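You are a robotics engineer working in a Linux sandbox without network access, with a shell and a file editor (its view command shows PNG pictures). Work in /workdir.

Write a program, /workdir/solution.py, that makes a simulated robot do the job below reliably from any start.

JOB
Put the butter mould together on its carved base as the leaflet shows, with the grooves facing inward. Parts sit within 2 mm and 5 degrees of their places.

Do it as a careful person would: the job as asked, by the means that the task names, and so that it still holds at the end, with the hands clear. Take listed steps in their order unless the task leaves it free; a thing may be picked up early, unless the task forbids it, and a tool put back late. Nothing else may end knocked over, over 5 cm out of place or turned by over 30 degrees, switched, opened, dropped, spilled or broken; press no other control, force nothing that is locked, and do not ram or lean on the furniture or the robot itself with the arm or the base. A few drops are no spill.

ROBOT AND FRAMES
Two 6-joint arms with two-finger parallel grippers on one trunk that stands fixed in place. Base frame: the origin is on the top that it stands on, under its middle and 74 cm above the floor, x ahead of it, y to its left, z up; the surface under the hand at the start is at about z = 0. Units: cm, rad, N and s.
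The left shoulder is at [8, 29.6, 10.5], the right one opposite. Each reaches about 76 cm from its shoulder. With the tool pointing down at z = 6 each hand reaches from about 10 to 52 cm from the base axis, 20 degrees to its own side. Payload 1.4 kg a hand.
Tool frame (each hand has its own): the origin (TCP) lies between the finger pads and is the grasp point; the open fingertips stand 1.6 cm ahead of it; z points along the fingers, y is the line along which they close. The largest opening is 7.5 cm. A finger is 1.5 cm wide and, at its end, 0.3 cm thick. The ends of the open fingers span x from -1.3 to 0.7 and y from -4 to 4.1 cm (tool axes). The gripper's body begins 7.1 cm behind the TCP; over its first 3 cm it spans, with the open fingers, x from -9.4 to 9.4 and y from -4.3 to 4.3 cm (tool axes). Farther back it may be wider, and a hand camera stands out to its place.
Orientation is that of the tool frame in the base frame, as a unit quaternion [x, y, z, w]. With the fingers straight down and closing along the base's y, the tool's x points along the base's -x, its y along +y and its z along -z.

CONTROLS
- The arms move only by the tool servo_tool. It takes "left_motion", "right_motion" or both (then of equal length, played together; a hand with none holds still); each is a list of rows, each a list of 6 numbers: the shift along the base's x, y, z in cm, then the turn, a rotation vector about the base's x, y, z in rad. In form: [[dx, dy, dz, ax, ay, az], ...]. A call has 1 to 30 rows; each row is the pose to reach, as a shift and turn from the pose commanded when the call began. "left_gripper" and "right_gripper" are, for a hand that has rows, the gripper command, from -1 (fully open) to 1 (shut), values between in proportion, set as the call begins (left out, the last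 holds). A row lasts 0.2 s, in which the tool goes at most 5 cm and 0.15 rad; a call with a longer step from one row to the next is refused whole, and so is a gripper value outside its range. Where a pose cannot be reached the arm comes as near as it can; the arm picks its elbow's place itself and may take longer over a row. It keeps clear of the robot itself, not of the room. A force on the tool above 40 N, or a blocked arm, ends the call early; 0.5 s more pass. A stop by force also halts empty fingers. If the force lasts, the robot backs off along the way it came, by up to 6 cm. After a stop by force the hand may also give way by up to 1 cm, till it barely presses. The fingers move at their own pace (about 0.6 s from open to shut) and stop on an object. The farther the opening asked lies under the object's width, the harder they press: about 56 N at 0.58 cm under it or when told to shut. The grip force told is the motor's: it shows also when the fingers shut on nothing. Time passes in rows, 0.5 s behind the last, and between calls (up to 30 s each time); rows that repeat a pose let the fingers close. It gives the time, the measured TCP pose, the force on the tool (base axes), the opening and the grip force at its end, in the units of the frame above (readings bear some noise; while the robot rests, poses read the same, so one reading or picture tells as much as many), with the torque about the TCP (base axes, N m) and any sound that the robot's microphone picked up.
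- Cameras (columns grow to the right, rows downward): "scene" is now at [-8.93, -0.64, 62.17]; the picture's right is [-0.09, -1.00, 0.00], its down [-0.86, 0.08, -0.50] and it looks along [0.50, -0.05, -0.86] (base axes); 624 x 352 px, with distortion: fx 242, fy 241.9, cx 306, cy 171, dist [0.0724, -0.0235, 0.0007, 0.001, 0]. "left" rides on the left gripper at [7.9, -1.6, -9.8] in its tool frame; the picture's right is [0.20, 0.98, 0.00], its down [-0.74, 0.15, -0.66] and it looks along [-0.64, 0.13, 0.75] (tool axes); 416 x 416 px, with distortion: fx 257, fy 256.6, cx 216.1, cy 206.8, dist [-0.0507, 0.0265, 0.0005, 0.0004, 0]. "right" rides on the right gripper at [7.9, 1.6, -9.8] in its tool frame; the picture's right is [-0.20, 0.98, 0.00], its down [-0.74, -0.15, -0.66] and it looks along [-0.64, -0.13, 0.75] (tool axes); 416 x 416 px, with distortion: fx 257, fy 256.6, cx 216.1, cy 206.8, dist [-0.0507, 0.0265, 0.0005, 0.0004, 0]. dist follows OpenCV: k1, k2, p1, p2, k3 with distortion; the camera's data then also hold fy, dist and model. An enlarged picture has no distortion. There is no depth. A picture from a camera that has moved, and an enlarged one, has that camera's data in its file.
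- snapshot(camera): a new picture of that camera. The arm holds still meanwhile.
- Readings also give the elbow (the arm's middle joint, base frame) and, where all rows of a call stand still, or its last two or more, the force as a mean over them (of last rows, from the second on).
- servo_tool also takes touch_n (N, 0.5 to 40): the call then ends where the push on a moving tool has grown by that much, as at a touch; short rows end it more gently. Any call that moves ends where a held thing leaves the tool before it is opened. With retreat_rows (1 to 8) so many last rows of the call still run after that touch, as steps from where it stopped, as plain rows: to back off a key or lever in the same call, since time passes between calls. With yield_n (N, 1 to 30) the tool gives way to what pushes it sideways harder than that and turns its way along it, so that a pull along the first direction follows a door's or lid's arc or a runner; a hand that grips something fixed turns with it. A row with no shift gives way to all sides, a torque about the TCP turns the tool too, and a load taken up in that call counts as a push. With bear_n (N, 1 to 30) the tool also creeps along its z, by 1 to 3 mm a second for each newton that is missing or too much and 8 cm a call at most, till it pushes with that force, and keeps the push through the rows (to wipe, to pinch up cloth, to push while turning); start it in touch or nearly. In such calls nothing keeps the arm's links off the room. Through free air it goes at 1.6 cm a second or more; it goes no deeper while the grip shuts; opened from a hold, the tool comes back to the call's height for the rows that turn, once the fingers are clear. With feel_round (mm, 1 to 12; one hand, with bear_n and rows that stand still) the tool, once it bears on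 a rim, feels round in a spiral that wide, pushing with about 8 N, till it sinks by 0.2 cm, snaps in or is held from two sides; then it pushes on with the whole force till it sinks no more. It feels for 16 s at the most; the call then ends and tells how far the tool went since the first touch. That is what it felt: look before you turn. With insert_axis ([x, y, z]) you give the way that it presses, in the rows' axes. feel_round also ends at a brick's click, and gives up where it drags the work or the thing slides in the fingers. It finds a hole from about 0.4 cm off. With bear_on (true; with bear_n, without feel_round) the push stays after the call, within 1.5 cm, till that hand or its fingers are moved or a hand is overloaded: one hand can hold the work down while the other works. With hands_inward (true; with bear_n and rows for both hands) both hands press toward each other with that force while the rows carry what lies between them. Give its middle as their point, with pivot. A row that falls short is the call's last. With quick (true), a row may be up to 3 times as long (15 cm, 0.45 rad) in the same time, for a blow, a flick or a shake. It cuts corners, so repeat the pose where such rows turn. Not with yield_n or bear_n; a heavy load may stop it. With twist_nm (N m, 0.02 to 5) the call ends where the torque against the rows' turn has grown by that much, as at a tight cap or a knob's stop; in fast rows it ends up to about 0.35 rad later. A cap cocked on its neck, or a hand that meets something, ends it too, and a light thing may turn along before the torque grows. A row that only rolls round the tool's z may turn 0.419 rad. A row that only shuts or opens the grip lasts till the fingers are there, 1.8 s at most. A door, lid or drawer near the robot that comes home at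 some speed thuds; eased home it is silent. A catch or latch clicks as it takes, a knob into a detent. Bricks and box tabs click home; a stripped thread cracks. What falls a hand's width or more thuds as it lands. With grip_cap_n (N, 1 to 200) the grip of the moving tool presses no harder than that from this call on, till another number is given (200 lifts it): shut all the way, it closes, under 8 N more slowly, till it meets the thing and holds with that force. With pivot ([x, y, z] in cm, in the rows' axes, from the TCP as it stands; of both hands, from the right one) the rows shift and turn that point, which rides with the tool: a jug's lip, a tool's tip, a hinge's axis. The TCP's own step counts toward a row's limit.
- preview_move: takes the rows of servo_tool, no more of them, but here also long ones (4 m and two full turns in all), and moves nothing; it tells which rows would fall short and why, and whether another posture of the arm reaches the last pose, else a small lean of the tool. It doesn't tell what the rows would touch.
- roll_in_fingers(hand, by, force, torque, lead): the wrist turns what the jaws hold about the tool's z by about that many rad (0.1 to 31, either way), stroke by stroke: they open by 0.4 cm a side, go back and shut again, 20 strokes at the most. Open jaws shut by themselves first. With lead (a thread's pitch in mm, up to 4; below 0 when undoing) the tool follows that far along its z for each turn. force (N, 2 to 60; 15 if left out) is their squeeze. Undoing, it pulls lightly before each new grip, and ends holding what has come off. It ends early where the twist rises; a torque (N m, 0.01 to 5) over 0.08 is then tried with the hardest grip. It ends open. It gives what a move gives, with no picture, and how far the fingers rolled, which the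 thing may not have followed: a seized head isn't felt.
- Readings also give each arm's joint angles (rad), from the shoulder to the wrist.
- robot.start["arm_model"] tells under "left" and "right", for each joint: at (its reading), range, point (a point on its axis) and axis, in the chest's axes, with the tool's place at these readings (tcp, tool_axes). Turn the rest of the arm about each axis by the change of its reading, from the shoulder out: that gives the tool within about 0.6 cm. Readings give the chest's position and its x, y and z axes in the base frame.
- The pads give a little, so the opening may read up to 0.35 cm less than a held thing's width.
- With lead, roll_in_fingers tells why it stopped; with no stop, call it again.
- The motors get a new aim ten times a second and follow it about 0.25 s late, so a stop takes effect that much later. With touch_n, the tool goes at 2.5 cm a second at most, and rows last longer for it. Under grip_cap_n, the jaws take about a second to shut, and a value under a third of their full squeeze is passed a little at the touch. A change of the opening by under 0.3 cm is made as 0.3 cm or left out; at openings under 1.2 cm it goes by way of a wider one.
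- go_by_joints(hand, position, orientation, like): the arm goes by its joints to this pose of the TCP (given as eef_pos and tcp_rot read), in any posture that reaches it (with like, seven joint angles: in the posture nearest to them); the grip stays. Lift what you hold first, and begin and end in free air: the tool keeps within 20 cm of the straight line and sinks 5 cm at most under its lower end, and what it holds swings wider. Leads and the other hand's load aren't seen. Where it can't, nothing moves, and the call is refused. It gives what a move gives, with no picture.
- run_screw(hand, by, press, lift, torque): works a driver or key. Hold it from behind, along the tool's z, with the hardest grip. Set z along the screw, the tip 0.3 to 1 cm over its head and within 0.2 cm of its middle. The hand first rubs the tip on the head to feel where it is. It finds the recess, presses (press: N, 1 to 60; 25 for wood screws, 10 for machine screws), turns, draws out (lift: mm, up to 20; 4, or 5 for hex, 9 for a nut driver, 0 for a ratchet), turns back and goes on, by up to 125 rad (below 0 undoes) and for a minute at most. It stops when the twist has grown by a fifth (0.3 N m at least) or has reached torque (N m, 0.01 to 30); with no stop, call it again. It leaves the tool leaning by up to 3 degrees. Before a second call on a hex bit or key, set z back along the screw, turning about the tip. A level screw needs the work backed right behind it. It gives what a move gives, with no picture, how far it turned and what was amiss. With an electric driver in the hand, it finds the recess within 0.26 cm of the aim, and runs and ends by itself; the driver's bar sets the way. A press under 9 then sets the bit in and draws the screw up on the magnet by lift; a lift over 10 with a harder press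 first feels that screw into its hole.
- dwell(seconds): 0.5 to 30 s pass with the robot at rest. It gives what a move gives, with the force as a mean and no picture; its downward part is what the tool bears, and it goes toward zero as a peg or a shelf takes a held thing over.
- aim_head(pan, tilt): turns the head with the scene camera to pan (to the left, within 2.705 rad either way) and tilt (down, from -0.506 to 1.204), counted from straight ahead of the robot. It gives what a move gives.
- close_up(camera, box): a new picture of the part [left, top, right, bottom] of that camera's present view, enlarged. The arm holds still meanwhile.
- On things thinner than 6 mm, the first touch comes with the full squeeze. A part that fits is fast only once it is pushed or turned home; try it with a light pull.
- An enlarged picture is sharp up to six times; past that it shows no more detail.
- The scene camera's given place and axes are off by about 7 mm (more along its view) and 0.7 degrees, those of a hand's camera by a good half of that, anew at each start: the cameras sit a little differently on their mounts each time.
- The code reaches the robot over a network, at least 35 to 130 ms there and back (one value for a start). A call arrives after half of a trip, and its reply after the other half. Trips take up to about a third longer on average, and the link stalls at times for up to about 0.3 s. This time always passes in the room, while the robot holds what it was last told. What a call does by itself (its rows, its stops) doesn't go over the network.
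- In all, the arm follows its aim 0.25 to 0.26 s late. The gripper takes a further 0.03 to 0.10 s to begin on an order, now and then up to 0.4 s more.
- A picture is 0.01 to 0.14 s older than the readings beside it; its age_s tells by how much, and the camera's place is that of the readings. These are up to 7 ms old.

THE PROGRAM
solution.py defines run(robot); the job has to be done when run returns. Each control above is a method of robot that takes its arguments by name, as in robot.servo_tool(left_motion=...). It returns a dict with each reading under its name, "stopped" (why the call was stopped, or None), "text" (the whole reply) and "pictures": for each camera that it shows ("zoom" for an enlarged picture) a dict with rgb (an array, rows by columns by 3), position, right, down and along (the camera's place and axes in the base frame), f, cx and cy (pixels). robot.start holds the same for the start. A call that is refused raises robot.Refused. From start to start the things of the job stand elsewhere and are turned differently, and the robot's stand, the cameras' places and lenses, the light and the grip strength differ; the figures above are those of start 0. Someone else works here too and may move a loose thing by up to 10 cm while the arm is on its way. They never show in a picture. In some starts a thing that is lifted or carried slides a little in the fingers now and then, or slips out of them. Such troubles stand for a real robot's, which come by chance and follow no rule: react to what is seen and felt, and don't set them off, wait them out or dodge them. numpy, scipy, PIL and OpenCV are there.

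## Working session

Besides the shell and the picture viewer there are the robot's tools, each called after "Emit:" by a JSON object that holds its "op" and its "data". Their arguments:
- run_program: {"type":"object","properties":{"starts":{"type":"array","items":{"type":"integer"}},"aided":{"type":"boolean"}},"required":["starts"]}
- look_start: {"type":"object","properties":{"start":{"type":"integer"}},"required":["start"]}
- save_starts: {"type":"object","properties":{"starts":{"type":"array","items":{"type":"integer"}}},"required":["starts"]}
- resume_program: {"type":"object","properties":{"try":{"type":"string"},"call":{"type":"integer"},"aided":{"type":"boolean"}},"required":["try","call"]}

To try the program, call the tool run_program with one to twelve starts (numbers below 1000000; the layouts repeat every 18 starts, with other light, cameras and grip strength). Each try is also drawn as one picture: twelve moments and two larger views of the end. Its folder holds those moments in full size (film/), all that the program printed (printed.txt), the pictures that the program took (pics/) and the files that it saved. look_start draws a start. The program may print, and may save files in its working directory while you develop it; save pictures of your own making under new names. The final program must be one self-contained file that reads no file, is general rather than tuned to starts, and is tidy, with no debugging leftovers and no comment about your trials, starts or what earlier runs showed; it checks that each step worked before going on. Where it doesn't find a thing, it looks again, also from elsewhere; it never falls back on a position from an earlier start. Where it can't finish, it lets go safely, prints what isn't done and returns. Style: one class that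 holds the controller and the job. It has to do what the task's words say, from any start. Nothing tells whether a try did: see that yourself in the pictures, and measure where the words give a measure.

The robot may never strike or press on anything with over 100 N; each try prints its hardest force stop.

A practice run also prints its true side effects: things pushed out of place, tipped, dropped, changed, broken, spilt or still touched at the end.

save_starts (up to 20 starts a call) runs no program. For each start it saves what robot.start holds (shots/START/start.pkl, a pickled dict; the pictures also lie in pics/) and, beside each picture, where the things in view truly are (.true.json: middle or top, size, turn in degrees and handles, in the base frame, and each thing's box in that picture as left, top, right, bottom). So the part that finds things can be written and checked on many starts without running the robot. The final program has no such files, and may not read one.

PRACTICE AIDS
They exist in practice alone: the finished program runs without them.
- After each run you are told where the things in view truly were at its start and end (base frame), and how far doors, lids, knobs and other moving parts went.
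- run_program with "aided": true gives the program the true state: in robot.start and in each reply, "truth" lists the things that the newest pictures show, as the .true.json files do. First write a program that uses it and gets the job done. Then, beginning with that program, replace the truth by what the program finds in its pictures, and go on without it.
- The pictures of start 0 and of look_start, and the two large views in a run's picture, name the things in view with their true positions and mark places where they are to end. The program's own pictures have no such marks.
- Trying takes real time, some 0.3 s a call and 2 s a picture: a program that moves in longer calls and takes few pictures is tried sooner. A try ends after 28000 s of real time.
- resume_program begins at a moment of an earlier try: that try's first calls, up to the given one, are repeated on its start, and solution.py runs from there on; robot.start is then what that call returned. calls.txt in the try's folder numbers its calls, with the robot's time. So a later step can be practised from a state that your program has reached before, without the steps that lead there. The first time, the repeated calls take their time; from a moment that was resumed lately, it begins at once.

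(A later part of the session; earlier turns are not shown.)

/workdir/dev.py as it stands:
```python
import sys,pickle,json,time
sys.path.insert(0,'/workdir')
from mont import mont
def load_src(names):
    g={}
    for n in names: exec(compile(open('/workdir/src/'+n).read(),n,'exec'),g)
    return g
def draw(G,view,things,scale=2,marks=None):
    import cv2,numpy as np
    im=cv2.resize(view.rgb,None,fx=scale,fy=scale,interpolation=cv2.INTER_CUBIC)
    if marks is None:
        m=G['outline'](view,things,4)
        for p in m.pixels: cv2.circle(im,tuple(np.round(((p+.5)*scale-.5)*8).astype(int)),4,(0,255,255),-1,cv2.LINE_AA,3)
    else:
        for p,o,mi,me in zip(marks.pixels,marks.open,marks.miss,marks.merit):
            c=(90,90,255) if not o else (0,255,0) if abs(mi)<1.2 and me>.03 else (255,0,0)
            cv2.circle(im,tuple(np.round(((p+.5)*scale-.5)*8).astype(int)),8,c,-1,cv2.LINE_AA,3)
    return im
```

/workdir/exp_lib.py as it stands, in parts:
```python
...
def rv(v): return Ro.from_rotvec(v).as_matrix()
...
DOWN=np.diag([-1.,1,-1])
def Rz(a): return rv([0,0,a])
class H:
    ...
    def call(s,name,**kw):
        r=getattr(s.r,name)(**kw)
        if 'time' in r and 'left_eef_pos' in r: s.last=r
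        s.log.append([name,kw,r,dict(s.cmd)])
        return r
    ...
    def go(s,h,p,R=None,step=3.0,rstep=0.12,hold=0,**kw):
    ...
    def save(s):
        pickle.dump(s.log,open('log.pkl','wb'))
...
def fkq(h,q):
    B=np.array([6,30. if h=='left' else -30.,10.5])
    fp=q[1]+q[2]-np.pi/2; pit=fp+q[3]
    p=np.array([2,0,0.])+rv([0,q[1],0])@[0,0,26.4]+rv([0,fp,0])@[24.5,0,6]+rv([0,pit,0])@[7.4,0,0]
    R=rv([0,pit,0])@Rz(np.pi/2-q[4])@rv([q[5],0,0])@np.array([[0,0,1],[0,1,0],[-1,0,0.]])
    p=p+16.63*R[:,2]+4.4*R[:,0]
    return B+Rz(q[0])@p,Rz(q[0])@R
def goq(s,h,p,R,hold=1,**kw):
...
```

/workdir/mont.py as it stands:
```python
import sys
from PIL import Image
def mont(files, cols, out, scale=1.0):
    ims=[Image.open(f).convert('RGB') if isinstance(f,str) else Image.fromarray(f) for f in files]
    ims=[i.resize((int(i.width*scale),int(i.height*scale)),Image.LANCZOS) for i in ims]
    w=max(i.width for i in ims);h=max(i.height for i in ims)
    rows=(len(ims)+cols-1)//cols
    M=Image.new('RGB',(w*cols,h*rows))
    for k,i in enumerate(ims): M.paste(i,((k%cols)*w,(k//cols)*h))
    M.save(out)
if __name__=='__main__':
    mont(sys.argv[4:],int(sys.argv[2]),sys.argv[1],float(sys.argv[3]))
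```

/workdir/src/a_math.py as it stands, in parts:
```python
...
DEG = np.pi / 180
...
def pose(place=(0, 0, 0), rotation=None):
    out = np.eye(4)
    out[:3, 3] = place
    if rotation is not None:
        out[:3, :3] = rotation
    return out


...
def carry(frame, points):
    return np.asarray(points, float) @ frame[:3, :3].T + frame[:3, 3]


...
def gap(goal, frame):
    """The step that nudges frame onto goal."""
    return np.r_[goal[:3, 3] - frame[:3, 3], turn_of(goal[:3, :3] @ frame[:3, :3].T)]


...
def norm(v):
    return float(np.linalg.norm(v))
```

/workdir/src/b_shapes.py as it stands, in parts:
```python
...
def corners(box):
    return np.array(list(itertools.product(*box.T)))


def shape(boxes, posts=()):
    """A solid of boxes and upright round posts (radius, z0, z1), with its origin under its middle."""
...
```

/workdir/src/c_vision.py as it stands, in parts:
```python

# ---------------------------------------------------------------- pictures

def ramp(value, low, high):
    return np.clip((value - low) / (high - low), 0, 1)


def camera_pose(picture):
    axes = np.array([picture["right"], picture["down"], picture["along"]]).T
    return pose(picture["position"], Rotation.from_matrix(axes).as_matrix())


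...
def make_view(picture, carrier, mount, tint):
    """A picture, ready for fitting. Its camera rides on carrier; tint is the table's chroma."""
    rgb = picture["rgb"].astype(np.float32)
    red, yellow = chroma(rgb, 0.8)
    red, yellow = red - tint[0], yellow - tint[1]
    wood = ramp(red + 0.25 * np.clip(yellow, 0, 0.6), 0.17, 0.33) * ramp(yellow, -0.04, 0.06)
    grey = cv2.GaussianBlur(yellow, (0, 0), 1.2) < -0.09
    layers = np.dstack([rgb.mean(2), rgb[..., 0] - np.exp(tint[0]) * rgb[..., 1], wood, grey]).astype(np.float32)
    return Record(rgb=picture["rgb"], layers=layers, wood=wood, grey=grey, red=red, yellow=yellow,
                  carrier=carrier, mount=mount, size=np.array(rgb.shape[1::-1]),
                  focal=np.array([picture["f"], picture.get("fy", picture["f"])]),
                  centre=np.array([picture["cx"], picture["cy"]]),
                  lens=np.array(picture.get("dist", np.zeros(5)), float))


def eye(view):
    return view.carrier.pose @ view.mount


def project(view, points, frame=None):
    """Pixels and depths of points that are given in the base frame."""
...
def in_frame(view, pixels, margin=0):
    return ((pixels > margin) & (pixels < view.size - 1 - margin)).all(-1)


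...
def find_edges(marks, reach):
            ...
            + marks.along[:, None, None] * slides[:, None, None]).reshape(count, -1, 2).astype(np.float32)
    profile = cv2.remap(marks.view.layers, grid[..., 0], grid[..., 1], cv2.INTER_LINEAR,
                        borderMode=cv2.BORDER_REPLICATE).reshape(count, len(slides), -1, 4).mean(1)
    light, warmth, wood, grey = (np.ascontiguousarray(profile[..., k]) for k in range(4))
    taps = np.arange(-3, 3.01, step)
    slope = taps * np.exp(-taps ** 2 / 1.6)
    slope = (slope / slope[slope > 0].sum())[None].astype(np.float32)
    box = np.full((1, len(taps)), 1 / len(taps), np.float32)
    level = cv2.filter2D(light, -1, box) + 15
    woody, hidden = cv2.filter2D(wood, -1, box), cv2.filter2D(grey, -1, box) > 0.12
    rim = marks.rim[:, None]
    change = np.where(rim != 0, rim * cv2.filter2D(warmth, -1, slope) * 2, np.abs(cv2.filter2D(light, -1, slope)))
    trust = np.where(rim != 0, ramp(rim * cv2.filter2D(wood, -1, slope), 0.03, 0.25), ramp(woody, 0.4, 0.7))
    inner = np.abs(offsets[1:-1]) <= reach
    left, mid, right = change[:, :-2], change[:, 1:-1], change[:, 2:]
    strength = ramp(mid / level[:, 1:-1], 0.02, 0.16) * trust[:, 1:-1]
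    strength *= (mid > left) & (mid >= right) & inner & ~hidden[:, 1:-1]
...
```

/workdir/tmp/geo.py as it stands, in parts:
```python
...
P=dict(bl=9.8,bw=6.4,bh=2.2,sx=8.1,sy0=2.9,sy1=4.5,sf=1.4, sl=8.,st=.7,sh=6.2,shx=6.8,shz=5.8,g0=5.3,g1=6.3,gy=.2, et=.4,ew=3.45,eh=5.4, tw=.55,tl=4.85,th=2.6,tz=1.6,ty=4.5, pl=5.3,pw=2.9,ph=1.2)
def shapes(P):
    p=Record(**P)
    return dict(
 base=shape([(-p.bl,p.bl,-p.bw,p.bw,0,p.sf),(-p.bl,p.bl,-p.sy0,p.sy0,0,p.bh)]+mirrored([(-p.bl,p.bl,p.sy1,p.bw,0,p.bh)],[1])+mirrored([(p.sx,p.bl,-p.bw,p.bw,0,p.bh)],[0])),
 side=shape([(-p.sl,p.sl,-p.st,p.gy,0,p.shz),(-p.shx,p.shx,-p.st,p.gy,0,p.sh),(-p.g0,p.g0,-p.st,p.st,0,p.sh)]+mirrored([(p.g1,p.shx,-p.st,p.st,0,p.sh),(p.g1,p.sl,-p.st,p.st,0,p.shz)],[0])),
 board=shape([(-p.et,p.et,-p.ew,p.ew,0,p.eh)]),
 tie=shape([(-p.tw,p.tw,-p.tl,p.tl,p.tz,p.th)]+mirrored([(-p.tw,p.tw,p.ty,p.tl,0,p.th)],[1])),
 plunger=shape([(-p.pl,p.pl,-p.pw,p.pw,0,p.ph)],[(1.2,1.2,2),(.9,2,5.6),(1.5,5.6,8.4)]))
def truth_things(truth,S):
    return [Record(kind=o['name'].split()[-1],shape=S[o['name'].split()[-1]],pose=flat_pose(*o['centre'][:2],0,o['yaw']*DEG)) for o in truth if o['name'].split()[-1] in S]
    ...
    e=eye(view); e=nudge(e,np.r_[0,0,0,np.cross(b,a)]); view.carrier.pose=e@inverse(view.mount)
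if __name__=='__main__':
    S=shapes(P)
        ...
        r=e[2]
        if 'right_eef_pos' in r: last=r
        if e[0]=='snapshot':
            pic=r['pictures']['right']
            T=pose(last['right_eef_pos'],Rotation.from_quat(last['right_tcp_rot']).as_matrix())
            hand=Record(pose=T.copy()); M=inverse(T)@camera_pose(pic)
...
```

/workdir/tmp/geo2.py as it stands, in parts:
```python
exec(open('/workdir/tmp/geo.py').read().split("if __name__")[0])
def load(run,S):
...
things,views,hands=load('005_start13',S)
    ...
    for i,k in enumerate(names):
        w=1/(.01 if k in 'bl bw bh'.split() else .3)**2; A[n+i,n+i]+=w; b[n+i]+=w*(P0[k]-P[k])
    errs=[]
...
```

View /workdir/tmp/a.png

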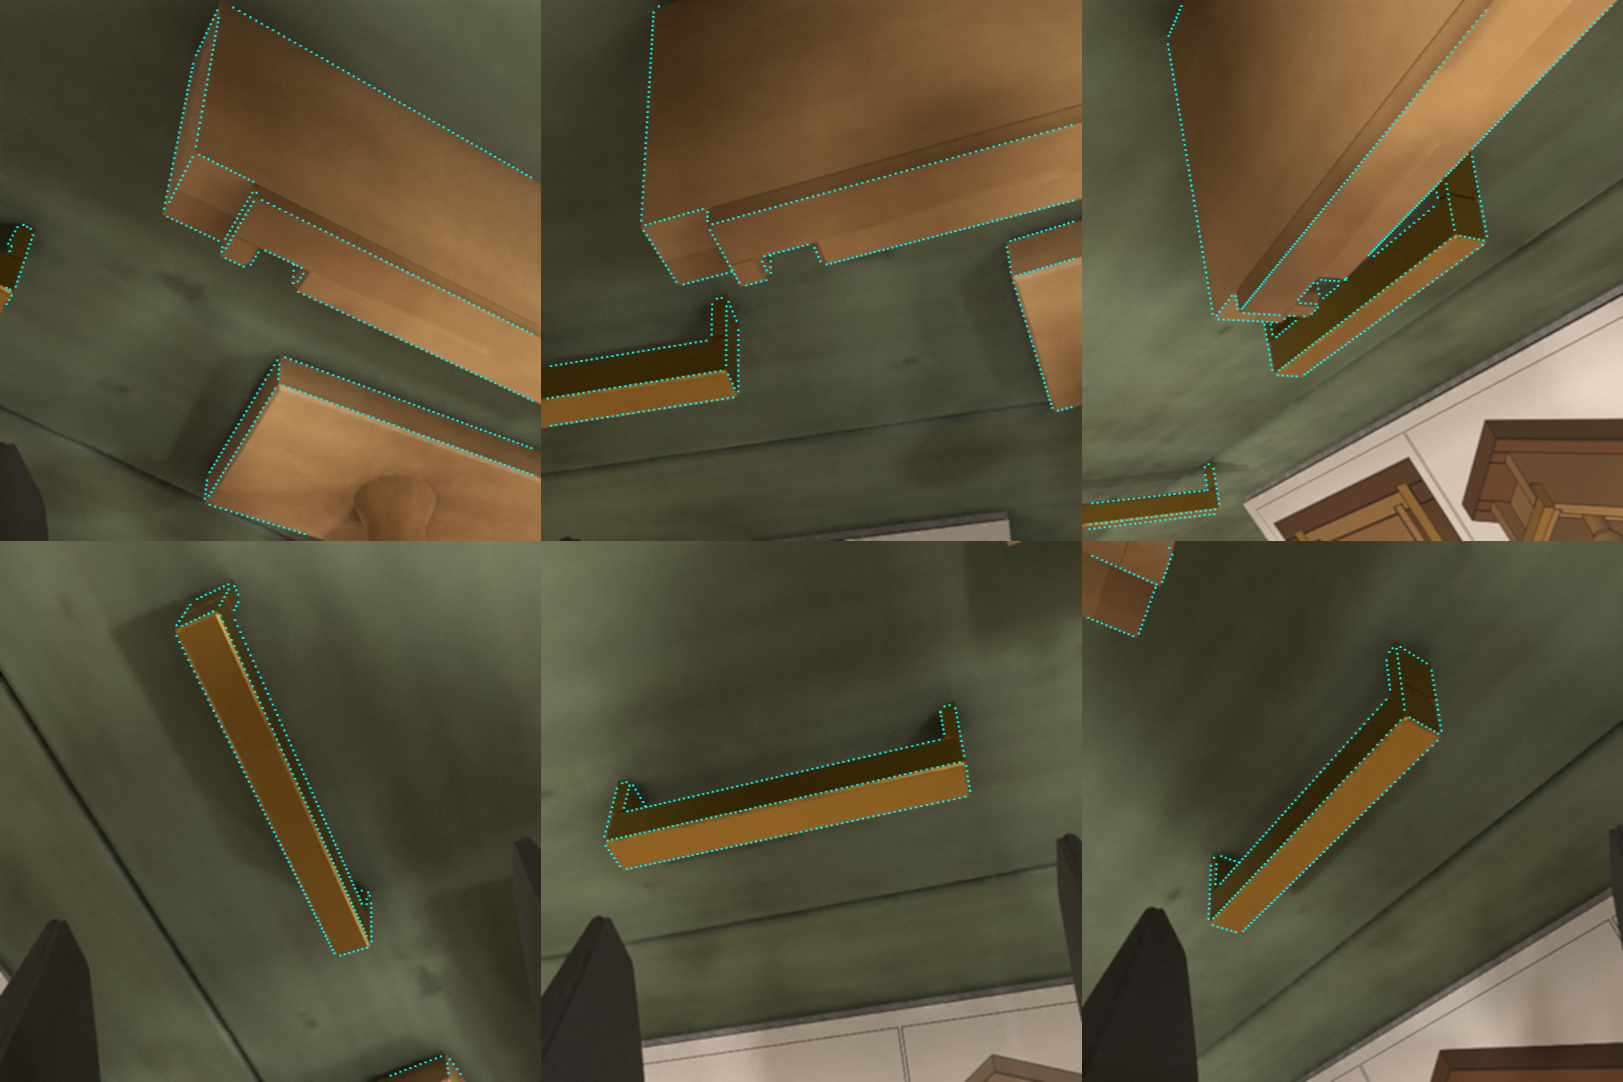

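```bash
cd /workdir; python3 - <<'EOF'
s=open('src/c_vision.py').read()
s=s.replace("""    layers = np.dstack([rgb.mean(2), rgb[..., 0] - np.exp(tint[0]) * rgb[..., 1], wood, grey]).astype(np.float32)
""","""    linear = (rgb / 255) ** GAMMA
    warmth = linear[..., 0] - np.exp(GAMMA * tint[0]) * linear[..., 1]
    layers = np.dstack([linear.mean(2), warmth, wood, grey]).astype(np.float32)
""")
s=s.replace("level = cv2.filter2D(light, -1, box) + 15","level = GAMMA * (cv2.filter2D(light, -1, box) ** (1 / GAMMA) + 0.06) ** GAMMA")
s=s.replace("# ---------------------------------------------------------------- pictures\n","# ---------------------------------------------------------------- pictures\n\nGAMMA = 2.2\n\n")
open('src/c_vision.py','w').write(s)
EOF
for g in 1.5 2.2; do sed -i "s/^GAMMA = .*/GAMMA = $g/" src/c_vision.py; python3 tmp/geo2.py | tail -2; done
```

```text
9 0.27238477779472087 10627
bl=9.793(9.8,0.006) bw=6.384(6.4,0.004) bh=2.059(2.2,0.006) sx=8.029(8.1,0.007) sy0=2.928(2.9,0.003) sy1=4.451(4.5,0.004) sf=1.260(1.4,0.008) sl=8.021(8.0,0.009) st=0.707(0.7,0.001) sh=6.138(6.2,0.007) shx=6.821(6.8,0.008) shz=5.735(5.8,0.007) g0=5.331(5.3,0.008) g1=6.262(6.3,0.008) gy=0.189(0.2,0.002) et=0.393(0.4,0.008) ew=3.467(3.45,0.007) eh=5.314(5.4,0.012) tw=0.542(0.55,0.001) tl=4.856(4.85,0.005) th=2.420(2.6,0.005) tz=1.351(1.6,0.005) ty=4.464(4.5,0.005) pl=5.340(5.3,0.006) pw=2.938(2.9,0.004) ph=1.157(1.2,0.003)
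9 0.28219318070834526 10533
bl=9.788(9.8,0.006) bw=6.375(6.4,0.004) bh=2.042(2.2,0.006) sx=8.054(8.1,0.007) sy0=2.920(2.9,0.003) sy1=4.471(4.5,0.004) sf=1.206(1.4,0.008) sl=8.015(8.0,0.009) st=0.704(0.7,0.001) sh=6.124(6.2,0.007) shx=6.819(6.8,0.008) shz=5.719(5.8,0.007) g0=5.317(5.3,0.009) g1=6.261(6.3,0.008) gy=0.186(0.2,0.002) et=0.384(0.4,0.009) ew=3.463(3.45,0.007) eh=5.288(5.4,0.012) tw=0.537(0.55,0.001) tl=4.861(4.85,0.005) th=2.410(2.6,0.005) tz=1.329(1.6,0.006) ty=4.469(4.5,0.005) pl=5.333(5.3,0.006) pw=2.932(2.9,0.004) ph=1.148(1.2,0.003)
```

```bash
cd /workdir; python3 - <<'EOF'
s=open('tmp/geo.py').read()
s=s.replace("ph=1.2)","ph=1.2,b0=0.1,s0=0.1,e0=0.1,t0=0.1,p0=0.1)")
a,b=s.split("def shapes(P):"); b,c=b.split("def truth_things")
out=[]
for line in b.split('\n'):
    for k,z in dict(base='b0',side='s0',board='e0',tie='t0',plunger='p0').items():
        if line.startswith(' '+k+'='): line=line.replace(',0,p.',f',p.{z},p.')
    out.append(line)
open('tmp/geo.py','w').write(a+"def shapes(P):"+'\n'.join(out)+"def truth_things"+c)
s=open('tmp/geo2.py').read()
s=s.replace("(.01 if k in 'bl bw bh'.split() else .3)","(.002 if k in 'bl bw bh sh eh th'.split() else .3)")
open('tmp/geo2.py','w').write(s)
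EOF
for g in 1.5 2.2; do sed -i "s/^GAMMA = .*/GAMMA = $g/" src/c_vision.py; python3 tmp/geo2.py | tail -2; done
```

```text
9 0.2727168368218954 10903
bl=9.800(9.8,0.002) bw=6.394(6.4,0.002) bh=2.195(2.2,0.002) sx=8.040(8.1,0.006) sy0=2.930(2.9,0.002) sy1=4.455(4.5,0.002) sf=1.389(1.4,0.006) sl=7.958(8.0,0.008) st=0.704(0.7,0.001) sh=6.207(6.2,0.002) shx=6.766(6.8,0.008) shz=5.814(5.8,0.003) g0=5.280(5.3,0.008) g1=6.213(6.3,0.008) gy=0.189(0.2,0.002) et=0.434(0.4,0.008) ew=3.465(3.45,0.007) eh=5.402(5.4,0.002) tw=0.537(0.55,0.001) tl=4.818(4.85,0.004) th=2.596(2.6,0.002) tz=1.538(1.6,0.003) ty=4.429(4.5,0.005) pl=5.295(5.3,0.005) pw=2.918(2.9,0.003) ph=1.329(1.2,0.007) b0=0.410(0.1,0.006) s0=0.149(0.1,0.006) e0=0.165(0.1,0.012) t0=0.091(0.1,0.010) p0=0.186(0.1,0.008)
9 0.28654530332566347 10748
bl=9.801(9.8,0.002) bw=6.393(6.4,0.002) bh=2.195(2.2,0.002) sx=8.071(8.1,0.006) sy0=2.924(2.9,0.002) sy1=4.477(4.5,0.002) sf=1.350(1.4,0.006) sl=7.954(8.0,0.008) st=0.701(0.7,0.001) sh=6.206(6.2,0.002) shx=6.766(6.8,0.008) shz=5.812(5.8,0.003) g0=5.276(5.3,0.008) g1=6.214(6.3,0.008) gy=0.186(0.2,0.002) et=0.429(0.4,0.009) ew=3.461(3.45,0.007) eh=5.402(5.4,0.002) tw=0.533(0.55,0.001) tl=4.827(4.85,0.004) th=2.597(2.6,0.002) tz=1.526(1.6,0.003) ty=4.437(4.5,0.005) pl=5.291(5.3,0.006) pw=2.912(2.9,0.003) ph=1.326(1.2,0.007) b0=0.391(0.1,0.006) s0=0.161(0.1,0.007) e0=0.205(0.1,0.012) t0=0.119(0.1,0.014) p0=0.191(0.1,0.008)
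```

```bash
cd /workdir; cat >> tmp/geo2.py <<'EOF'
ims=[]
for t in things: t.shape=shapes({**P,'b0':0})[t.kind]
base=things[0]
for v in [v for v in views if v.lens.any()][9:14]+[views[-1]][:0]:
    px,_=project(v,carry(base.pose,corners(base.shape.bounds)))
    g=Record(**v.__dict__); g.rgb=(255*(v.rgb/255)**.6).astype('u1')
    im=draw(G,g,things,5); im0=cv2.resize(g.rgb,None,fx=5,fy=5,interpolation=cv2.INTER_CUBIC)
    ok=[p for p in px if in_frame(v,p,5)]
    p=min(ok,key=lambda p:p[1]); x,y=np.clip(p*5-200,0,416*5-400).astype(int)
    ims+=[im[y:y+400,x:x+400],im0[y:y+400,x:x+400]]
mont(ims[:8],4,'tmp/a.png')
EOF
python3 tmp/geo2.py | tail -1 >/dev/null
```

```text
(no output)
```

View /workdir/tmp/a.png

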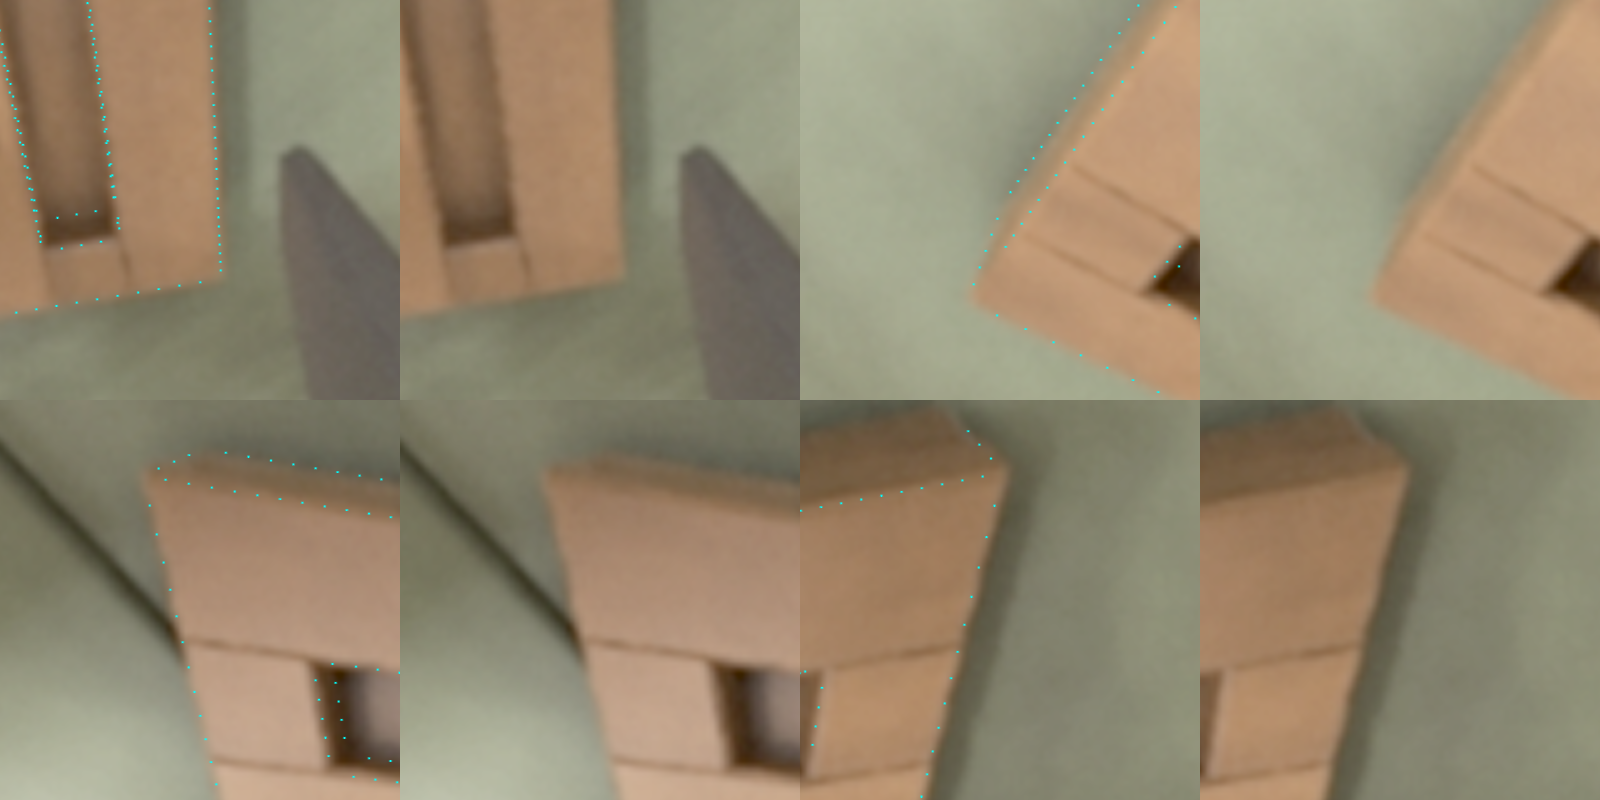

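```bash
cd /workdir; cat > tmp/arm.py <<'EOF'
import sys; sys.path.insert(0,'/workdir')
from dev import *
G=load_src(['a_math.py']); globals().update(G)
from exp_lib import ik,fkq,Rz,rv
np.set_printoptions(precision=2,suppress=True,linewidth=170)
D=pickle.load(open(sys.argv[1],'rb'))
def chain(q):
    B=np.array([6,-30.,10.5]); R=Rz(q[0]); fp=q[1]+q[2]-np.pi/2; pit=fp+q[3]
    p2=B+R@[2,0,0]; p3=p2+R@rv([0,q[1],0])@[0,0,26.4]; p4=p3+R@rv([0,fp,0])@[24.5,0,6]; p5=p4+R@rv([0,pit,0])@[7.4,0,0]
    R4=R@rv([0,pit,0]); R5=R4@Rz(np.pi/2-q[4])
    return np.array([B,p2,p3,p4,p5,p5]),np.array([Z,R[:,1],R[:,1],R[:,1],-R4[:,2],R5[:,0]])
def feats(q,T,which):
    P,A=chain(q); tcp=T[:3,3]
    J=np.r_[np.cross(A,tcp-P).T,A.T]
    cols=[];sd=[];nm=[]
    for i in range(6): cols.append(J[:,i]); sd.append(.03); nm.append(f'o{i}')
    for i in range(3): cols.append(np.r_[T[:3,i],0,0,0]); sd.append(.3); nm.append(f'mt{i}')
    for i in range(3): cols.append(np.r_[0,0,0,T[:3,i]]); sd.append(.007); nm.append(f'mr{i}')
    ms=[(1.5,(P[1]+P[2])/2,2),(1.0,(P[2]+P[3])/2,3),(.45,(P[3]+P[4])/2,4),(.4,P[4]+2*T[:3,2],5),(.7,P[4]+7*T[:3,2]+T[:3,0],6)]
    tau=np.array([sum(np.cross(c-P[i],-Z*m*9.81)@A[i] for m,c,k in ms if i<k)/100 for i in range(6)])
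    if 'g' in which:
        for i in (1,2,3,4): cols.append(J[:,i]*tau[i]); sd.append(.02); nm.append(f'g{i}')
    if 'b' in which:
        for i in range(6): cols.append(np.r_[np.eye(3)[i],0,0,0] if i<3 else np.r_[np.cross(np.eye(3)[i-3],tcp-P[0]),np.eye(3)[i-3]]); sd.append(.3 if i<3 else .01); nm.append(f'b{i}')
    if 's' in which:
        for i in range(6): cols.append(J[:,i]*q[i]); sd.append(.01); nm.append(f's{i}')
    return np.array(cols).T,np.array(sd),nm,J,tau
W=np.r_[[1/.05]*3,[1/.002]*3]
for which in ('','g','b','gb','gs','gbs'):
    F=[];Yv=[]
    for q,read,true,cam in D:
        f,sd,nm,J,tau=feats(q,read,which); F.append(f*W[:,None]); Yv.append(gap(true,read)*W)
    A=np.concatenate(F); y=np.concatenate(Yv)
    x=np.linalg.solve(A.T@A+np.diag(1/sd**2),A.T@y)
    r=(y-A@x).reshape(-1,6)/W
    print(which,'rms',r[:,:3].std(0),r[:,3:].std(0)/DEG,' '.join(f'{n}={v if n[:2] in("mt","b0","b1","b2") else v/DEG:.2f}' for n,v in zip(nm,x)))
    if which=='g':
        prev=None
        for (q,read,true,cam),e in zip(D,r):
            _,_,_,J,tau=feats(q,read,'')
            print(np.linalg.solve(J,e)/DEG,e[:3],np.sign(q-prev) if prev is not None else '',tau); prev=q
EOF
python3 tmp/arm.py tmp/hands13.pkl
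```

```text
 rms [0.2  0.34 0.28] [0.52 0.43 0.25] o0=1.93 o1=-1.48 o2=2.18 o3=-3.46 o4=1.62 o5=1.36 mt0=-0.54 mt1=0.13 mt2=0.66 mr0=0.46 mr1=-0.30 mr2=-0.03
g rms [0.18 0.32 0.19] [0.67 0.39 0.25] o0=1.92 o1=-2.64 o2=-2.15 o3=-3.19 o4=1.61 o5=1.36 mt0=-0.55 mt1=0.11 mt2=0.71 mr0=0.50 mr1=-0.26 mr2=-0.06 g1=0.15 g2=0.83 g3=-1.25 g4=0.95
[ 0.24 -0.18 -0.03  0.55  0.16  0.75] [-0.25 -0.04  0.11]  [ 0.    5.26  5.1   0.04 -0.15  0.  ]
[ 0.99  1.18 -1.11  1.64  0.42  1.74] [-0.26  0.25  0.05] [ 1. -1.  1. -1.  1.  1.] [ 0.    4.86  5.   -0.01 -0.27  0.  ]
[-1.   -0.88  0.54  0.13 -0.34 -0.94] [-0.21 -0.38  0.17] [-1.  1. -1.  1. -1.  1.] [0.   5.22 5.12 0.05 0.17 0.  ]
[-0.2  -0.17  0.06  0.38 -0.18  0.24] [-0.19 -0.12  0.05] [ 1.  1. -1.  1.  1.  1.] [ 0.    6.06  4.99 -0.06 -0.15  0.  ]
[ 0.21  0.78 -0.56  0.65 -0.16  1.06] [-0.12  0.13 -0.13] [1. 1. 1. 1. 1. 1.] [ 0.    6.48  4.77 -0.23 -0.27  0.  ]
[-1.2  -0.58 -0.32  1.22 -0.43 -1.15] [-0.3  -0.4   0.35] [-1. -1.  1. -1. -1.  1.] [0.   3.74 5.31 0.24 0.14 0.  ]
[-0.66 -0.47  0.84 -0.82 -0.54 -0.12] [ 0.01 -0.22 -0.18] [ 1.  1. -1.  1.  1.  1.] [ 0.    8.12  4.8  -0.27 -0.11  0.  ]
[-0.64 -0.96  0.73 -0.01 -0.54 -0.61] [-0.26 -0.29  0.16] [-1. -1.  1. -1. -1.  1.] [ 0.    6.6   5.15  0.08 -0.01  0.  ]
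[-0.51 -1.87  0.94  0.53 -0.51 -0.38] [-0.67 -0.28  0.35] [-1. -1.  1.  1.  1.  1.] [ 0.    4.7   5.31  0.26  0.01 -0.  ]
[-0.57 -1.14  0.78  0.04 -0.58 -0.55] [-0.34 -0.25  0.21] [-1.  1. -1. -1.  1.  1.] [ 0.    6.09  5.23  0.16 -0.   -0.  ]
[-0.24 -0.91  0.11  0.86 -0.33  0.08] [-0.39 -0.17  0.33] [ 1. -1.  1. -1.  1.  1.] [ 0.    4.83  5.31  0.24 -0.06 -0.  ]
[-0.6  -1.8   1.74 -0.74 -0.49 -0.43] [-0.44 -0.27  0.22] [-1.  1. -1.  1. -1.  1.] [ 0.    6.84  5.05  0.    0.04 -0.  ]
[-0.37 -1.55  1.64 -0.67 -0.46 -0.  ] [-0.41 -0.22  0.11] [ 1.  1.  1. -1.  1.  1.] [ 0.    6.88  5.   -0.08 -0.11 -0.  ]
[-0.12 -1.54  1.59 -0.81  0.03  0.08] [-0.34 -0.14  0.14] [-1. -1. -1.  1. -1.  1.] [0.   6.88 5.08 0.02 0.08 0.  ]
[ 0.6   1.04 -0.79 -0.26  0.38  0.75] [ 0.06  0.52 -0.2 ] [ 1. -1.  1. -1. -1. -1.] [0.   6.84 5.19 0.13 0.01 0.  ]
[ 0.4   0.78 -0.56 -0.23  0.24  0.49] [ 0.06  0.4  -0.16] [ 1. -1.  1. -1.  1.  1.] [ 0.    6.78  5.25  0.18  0.   -0.  ]
[ 0.63  0.94 -1.01  0.41  0.65  0.45] [ 0.01  0.36 -0.01] [ 1. -1.  1. -1.  1.  1.] [ 0.    5.87  5.54  0.47 -0.01 -0.  ]
[ 1.17  2.15 -2.04  1.8   1.46  1.02] [-0.13  0.42 -0.03] [ 1. -1.  1. -1.  1.  1.] [ 0.    4.65  5.6   0.55 -0.22 -0.  ]
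[ 1.12  2.41 -2.14  2.16  1.27  1.55] [-0.19  0.44 -0.13] [ 1.  1. -1.  1.  1.  1.] [ 0.    5.35  5.41  0.36 -0.31  0.  ]
[ 1.05 -0.99  0.89 -1.39  0.64  1.14] [-0.21  0.36  0.09] [-1.  1. -1.  1. -1.  1.] [ 0.    5.79  5.27  0.23  0.23 -0.  ]
[-0.04 -0.27  0.94 -1.12  0.04  0.38] [ 0.07  0.03 -0.23] [ 1.  1. -1.  1.  1. -1.] [ 0.    9.47  5.05 -0.01 -0.08  0.  ]
[ 0.17  0.05  0.21 -0.56  0.19  0.11] [ 0.07  0.14 -0.12] [-1. -1.  1. -1. -1.  1.] [ 0.    9.27  5.17  0.1   0.04 -0.  ]
[-0.11 -0.31  0.64 -0.68  0.12  0.19] [ 0.08 -0.05 -0.09] [ 1. -1.  1. -1.  1.  1.] [ 0.    8.95  5.22  0.14  0.   -0.  ]
[-0.08 -2.49  4.16 -2.9  -0.21 -0.2 ] [-0.23 -0.21 -0.05] [-1.  1. -1.  1.  1.  1.] [ 0.   10.41  5.09  0.05  0.02 -0.  ]
[ 0.11 -0.18  0.41 -0.39  0.29  0.16] [-0.   -0.01 -0.06] [ 1. -1.  1. -1.  1.  1.] [ 0.    8.47  5.34  0.27 -0.06 -0.  ]
[ 0.75 -0.39  0.84 -2.    0.52  0.88] [ 0.01  0.52 -0.14] [-1.  1. -1.  1. -1. -1.] [0.   8.64 5.14 0.08 0.24 0.  ]
[ 1.14  1.95 -2.    0.97  1.39  0.3 ] [-0.06  0.6  -0.03] [ 1. -1.  1. -1.  1.  1.] [ 0.    4.9   5.84  0.78  0.   -0.  ]
[ 0.7   1.27 -0.94  0.05  0.58  0.33] [-0.14  0.51 -0.37] [ 1.  1. -1.  1.  1.  1.] [ 0.    8.46  5.24  0.31 -0.    0.  ]
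[ 0.63  1.86 -1.72  0.77  0.86  0.18] [-0.04  0.52 -0.28] [ 1. -1.  1. -1.  1.  1.] [ 0.    7.14  5.56  0.52 -0.09 -0.  ]
b rms [0.1  0.05 0.06] [0.19 0.16 0.15] o0=0.14 o1=0.64 o2=-0.52 o3=-2.46 o4=0.87 o5=-0.19 mt0=-0.51 mt1=0.02 mt2=0.82 mr0=0.08 mr1=-0.20 mr2=-0.02 b0=-1.27 b1=0.34 b2=-0.29 b3=-0.29 b4=-1.09 b5=0.02
gb rms [0.09 0.05 0.06] [0.16 0.15 0.16] o0=0.13 o1=0.37 o2=-0.91 o3=-2.50 o4=1.01 o5=-0.22 mt0=-0.49 mt1=0.03 mt2=0.95 mr0=0.04 mr1=-0.21 mr2=-0.02 g1=0.04 g2=0.08 g3=0.40 g4=0.71 b0=-1.28 b1=0.39 b2=-0.17 b3=-0.14 b4=-1.10 b5=0.01
gs rms [0.2  0.24 0.17] [0.61 0.36 0.31] o0=1.58 o1=-7.00 o2=0.16 o3=-0.55 o4=-0.23 o5=1.42 mt0=-0.49 mt1=0.04 mt2=0.90 mr0=0.53 mr1=-0.15 mr2=-0.06 g1=0.95 g2=0.14 g3=-2.09 g4=3.10 s0=0.64 s1=-5.77 s2=0.53 s3=-1.74 s4=1.18 s5=-0.10
gbs rms [0.09 0.05 0.05] [0.16 0.14 0.15] o0=0.21 o1=0.16 o2=-1.77 o3=-1.90 o4=1.09 o5=-0.17 mt0=-0.49 mt1=0.03 mt2=0.97 mr0=0.05 mr1=-0.20 mr2=-0.01 g1=0.09 g2=0.05 g3=0.28 g4=0.67 b0=-1.29 b1=0.34 b2=-0.36 b3=-0.14 b4=-1.13 b5=0.02 s0=-0.07 s1=-0.18 s2=0.27 s3=-0.07 s4=-0.06 s5=-0.03
```

```bash
cd /workdir
cat > solution.py <<'EOF'
import sys; sys.path.insert(0,'/workdir')
from exp_lib import *
def run(robot):
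    h=H(robot)
    sp=robot.start['pictures']['scene']
    def scz(T,half):
        d=np.array(T)-sp['position']; z=d@sp['along']
        x=sp['cx']+sp['f']*(d@sp['right'])/z; y=sp['cy']+sp['f']*(d@sp['down'])/z
        x=np.clip(x,half*1.77,624-half*1.77);y=np.clip(y,half,352-half)
        h.call('close_up',camera='scene',box=[int(x-half*1.77),int(y-half),int(x+half*1.77),int(y+half)])
    goq(h,'right',(34,-25,15),rv([0,-.2,0])@DOWN)
    R=Rz(.3)@DOWN; p=np.array([38,-24,10.])
    goq(h,'right',p,R)
    for ax in range(6):
        for k in (0,1,2,3,4,3,2,1,0,-1,-2,-1,0):
            d=np.zeros(6); d[ax]=k*(.15 if ax<3 else .008)
            h.go('right',p+d[:3],rv(d[3:])@R); h.call('snapshot',camera='right')
    for g in (0,1,-.5,-1):
        r=h.go('right',p,R,hold=5,right_gripper=g); h.call('snapshot',camera='right'); print(g,r['right_gripper_width'],r['right_finger_force'])
    goq(h,'right',(30,-22,22),rv([0,-.5,0])@DOWN)
    for g in(-1,.6):
      for roll in np.radians([-110,-70,-35,0,35,70,110])*(1 if g<0 else -1):
        q=np.array([.35,-.35,1.75,.5,.35,roll]); p,R=fkq('right',q)
        goq(h,'right',p,R,right_gripper=g,hold=3); scz(p-10*R[:,2]-2*R[:,0],95); print(p,R[:,2])
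        h.call('snapshot',camera='right')
    h.save()
EOF
python3 - <<'EOF'
import sys; sys.path.insert(0,'/workdir')
from exp_lib import *
for roll in(-1.9,0,1.9): print(fkq('right',np.array([.35,-.35,1.75,.5,.35,roll])))
EOF
```

```text
(array([31.78568628, -5.47736633, 41.22207646]), array([[ 0.99963839,  0.02058888, -0.01729722],
       [ 0.01947   , -0.11049437,  0.99368602],
       [ 0.01854764, -0.99366347, -0.11085528]]))
(array([26.05104403, -6.05079758, 36.97674645]), array([[-0.3036894 , -0.95261406, -0.01729722],
       [-0.11085528,  0.01729722,  0.99368602],
       [-0.94630009,  0.3036894 , -0.11085528]]))
(array([23.85284908, -5.33332479, 43.75103193]), array([[-0.80327916,  0.59535149, -0.01729722],
       [ 0.05220671,  0.09931035,  0.99368602],
       [ 0.59331025,  0.79730424, -0.11085528]]))
```

Emit:
{"op": "run_program", "data": {"starts": [13], "aided": true}}

```text
start 13: the program ran to its end; ended at 122 s after 210 calls; force stops 0; side effects: none; picture: runs/006_start13/film.png
truly, at the start (base frame, cm): carved mould base middle [36.3, -24.2, 1.1], turned -176.0 degrees; grooved mould side middle [12.3, -15.1, 3.1], turned -43.0 degrees; mould end board middle [49.2, -33.6, 2.7], turned -33.0 degrees; brass tie middle [57.1, -19.1, 1.3], turned -22.0 degrees; grooved mould side middle [21.9, 1.0, 3.1], turned -38.0 degrees; mould end board middle [58.6, -35.2, 2.7], turned -30.0 degrees; brass tie middle [37.6, -2.7, 1.3], turned 46.0 degrees; butter plunger middle [25.6, 10.7, 4.2], turned -34.0 degrees; coarse salt crock middle [21.2, 45.3, 6.0], turned -30.0 degrees; butter mould leaflet middle [59.5, 6.0, 13.3], turned -46.0 degrees
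truly, at the end (base frame, cm): carved mould base middle [36.3, -24.2, 1.1], turned -176.0 degrees; grooved mould side middle [12.3, -15.1, 3.1], turned -43.0 degrees; mould end board middle [49.2, -33.6, 2.7], turned -33.0 degrees; brass tie middle [57.1, -19.1, 1.3], turned -22.0 degrees; grooved mould side middle [21.9, 1.0, 3.1], turned -38.0 degrees; mould end board middle [58.6, -35.2, 2.7], turned -30.0 degrees; brass tie middle [37.6, -2.7, 1.3], turned 46.0 degrees; butter plunger middle [25.6, 10.7, 4.2], turned -34.0 degrees; coarse salt crock middle [21.2, 45.3, 6.0], turned -30.0 degrees; butter mould leaflet middle [59.5, 6.0, 13.3], turned -46.0 degrees
0 3.81 0.0
1 0.0 43.5
-0.5 5.59 0.0
-1 7.5 0.1
[31.7830195  -5.46772737 41.30889446] [-0.01729722  0.99368602 -0.11085528]
[30.86898205 -5.80137708 38.46074198] [-0.01729722  0.99368602 -0.11085528]
[28.69684582 -6.0062402  36.96331481] [-0.01729722  0.99368602 -0.11085528]
[26.05104403 -6.05079758 36.97674645] [-0.01729722  0.99368602 -0.11085528]
[23.88855239 -5.91893298 38.49617873] [-0.01729722  0.99368602 -0.11085528]
[22.99153527 -5.65834129 40.97203921] [-0.01729722  0.99368602 -0.11085528]
[23.90557271 -5.32469158 43.8201917 ] [-0.01729722  0.99368602 -0.11085528]
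[23.90557271 -5.32469158 43.8201917 ] [-0.01729722  0.99368602 -0.11085528]
[22.99153527 -5.65834129 40.97203921] [-0.01729722  0.99368602 -0.11085528]
[23.88855239 -5.91893298 38.49617873] [-0.01729722  0.99368602 -0.11085528]
[26.05104403 -6.05079758 36.97674645] [-0.01729722  0.99368602 -0.11085528]
[28.69684582 -6.0062402  36.96331481] [-0.01729722  0.99368602 -0.11085528]
[30.86898205 -5.80137708 38.46074198] [-0.01729722  0.99368602 -0.11085528]
[31.7830195  -5.46772737 41.30889446] [-0.01729722  0.99368602 -0.11085528]
```

```bash
cd /workdir; cat > tmp/hand.py <<'EOF'
exec(open('/workdir/tmp/geo.py').read().split("if __name__")[0])
L=pickle.load(open('runs/006_start13/log.pkl','rb'))
ims=[]
for e in L:
    r=e[2]
    if 'right_eef_pos' in r: last=r
    if e[0]=='close_up':
        pic=r['pictures']['zoom']
        T=pose(last['right_eef_pos'],Rotation.from_quat(last['right_tcp_rot']).as_matrix())
        v=make_view(pic,Record(pose=camera_pose(pic)),np.eye(4),(0,.3))
        im=cv2.resize((255*(v.rgb/255)**.6).astype('u1'),None,fx=1.3,fy=1.3,interpolation=cv2.INTER_CUBIC)
        d=T[:3,:3].T@(T[:3,3]-eye(v)[:3,3]); d/=norm(d)
        ax=X if abs(d[0])<abs(d[1]) else Y
        for a in range(-10,11,2):
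            for z in range(-24,3,2):
                p=project(v,carry(T,ax*a+Z*z))[0]*1.3
                cv2.circle(im,tuple(p.astype(int)),3 if a==0 and z==0 else 1,(255,0,0) if a==0 or z%10==0 else (0,255,255),-1)
        cv2.putText(im,str(d.round(2)),(5,20),0,.6,(255,0,0),2)
        ims.append(im)
mont([ims[i] for i in(0,1,2,4,5,8)],2,'tmp/a.png')
EOF
python3 tmp/hand.py
```

```text
(no output)
```

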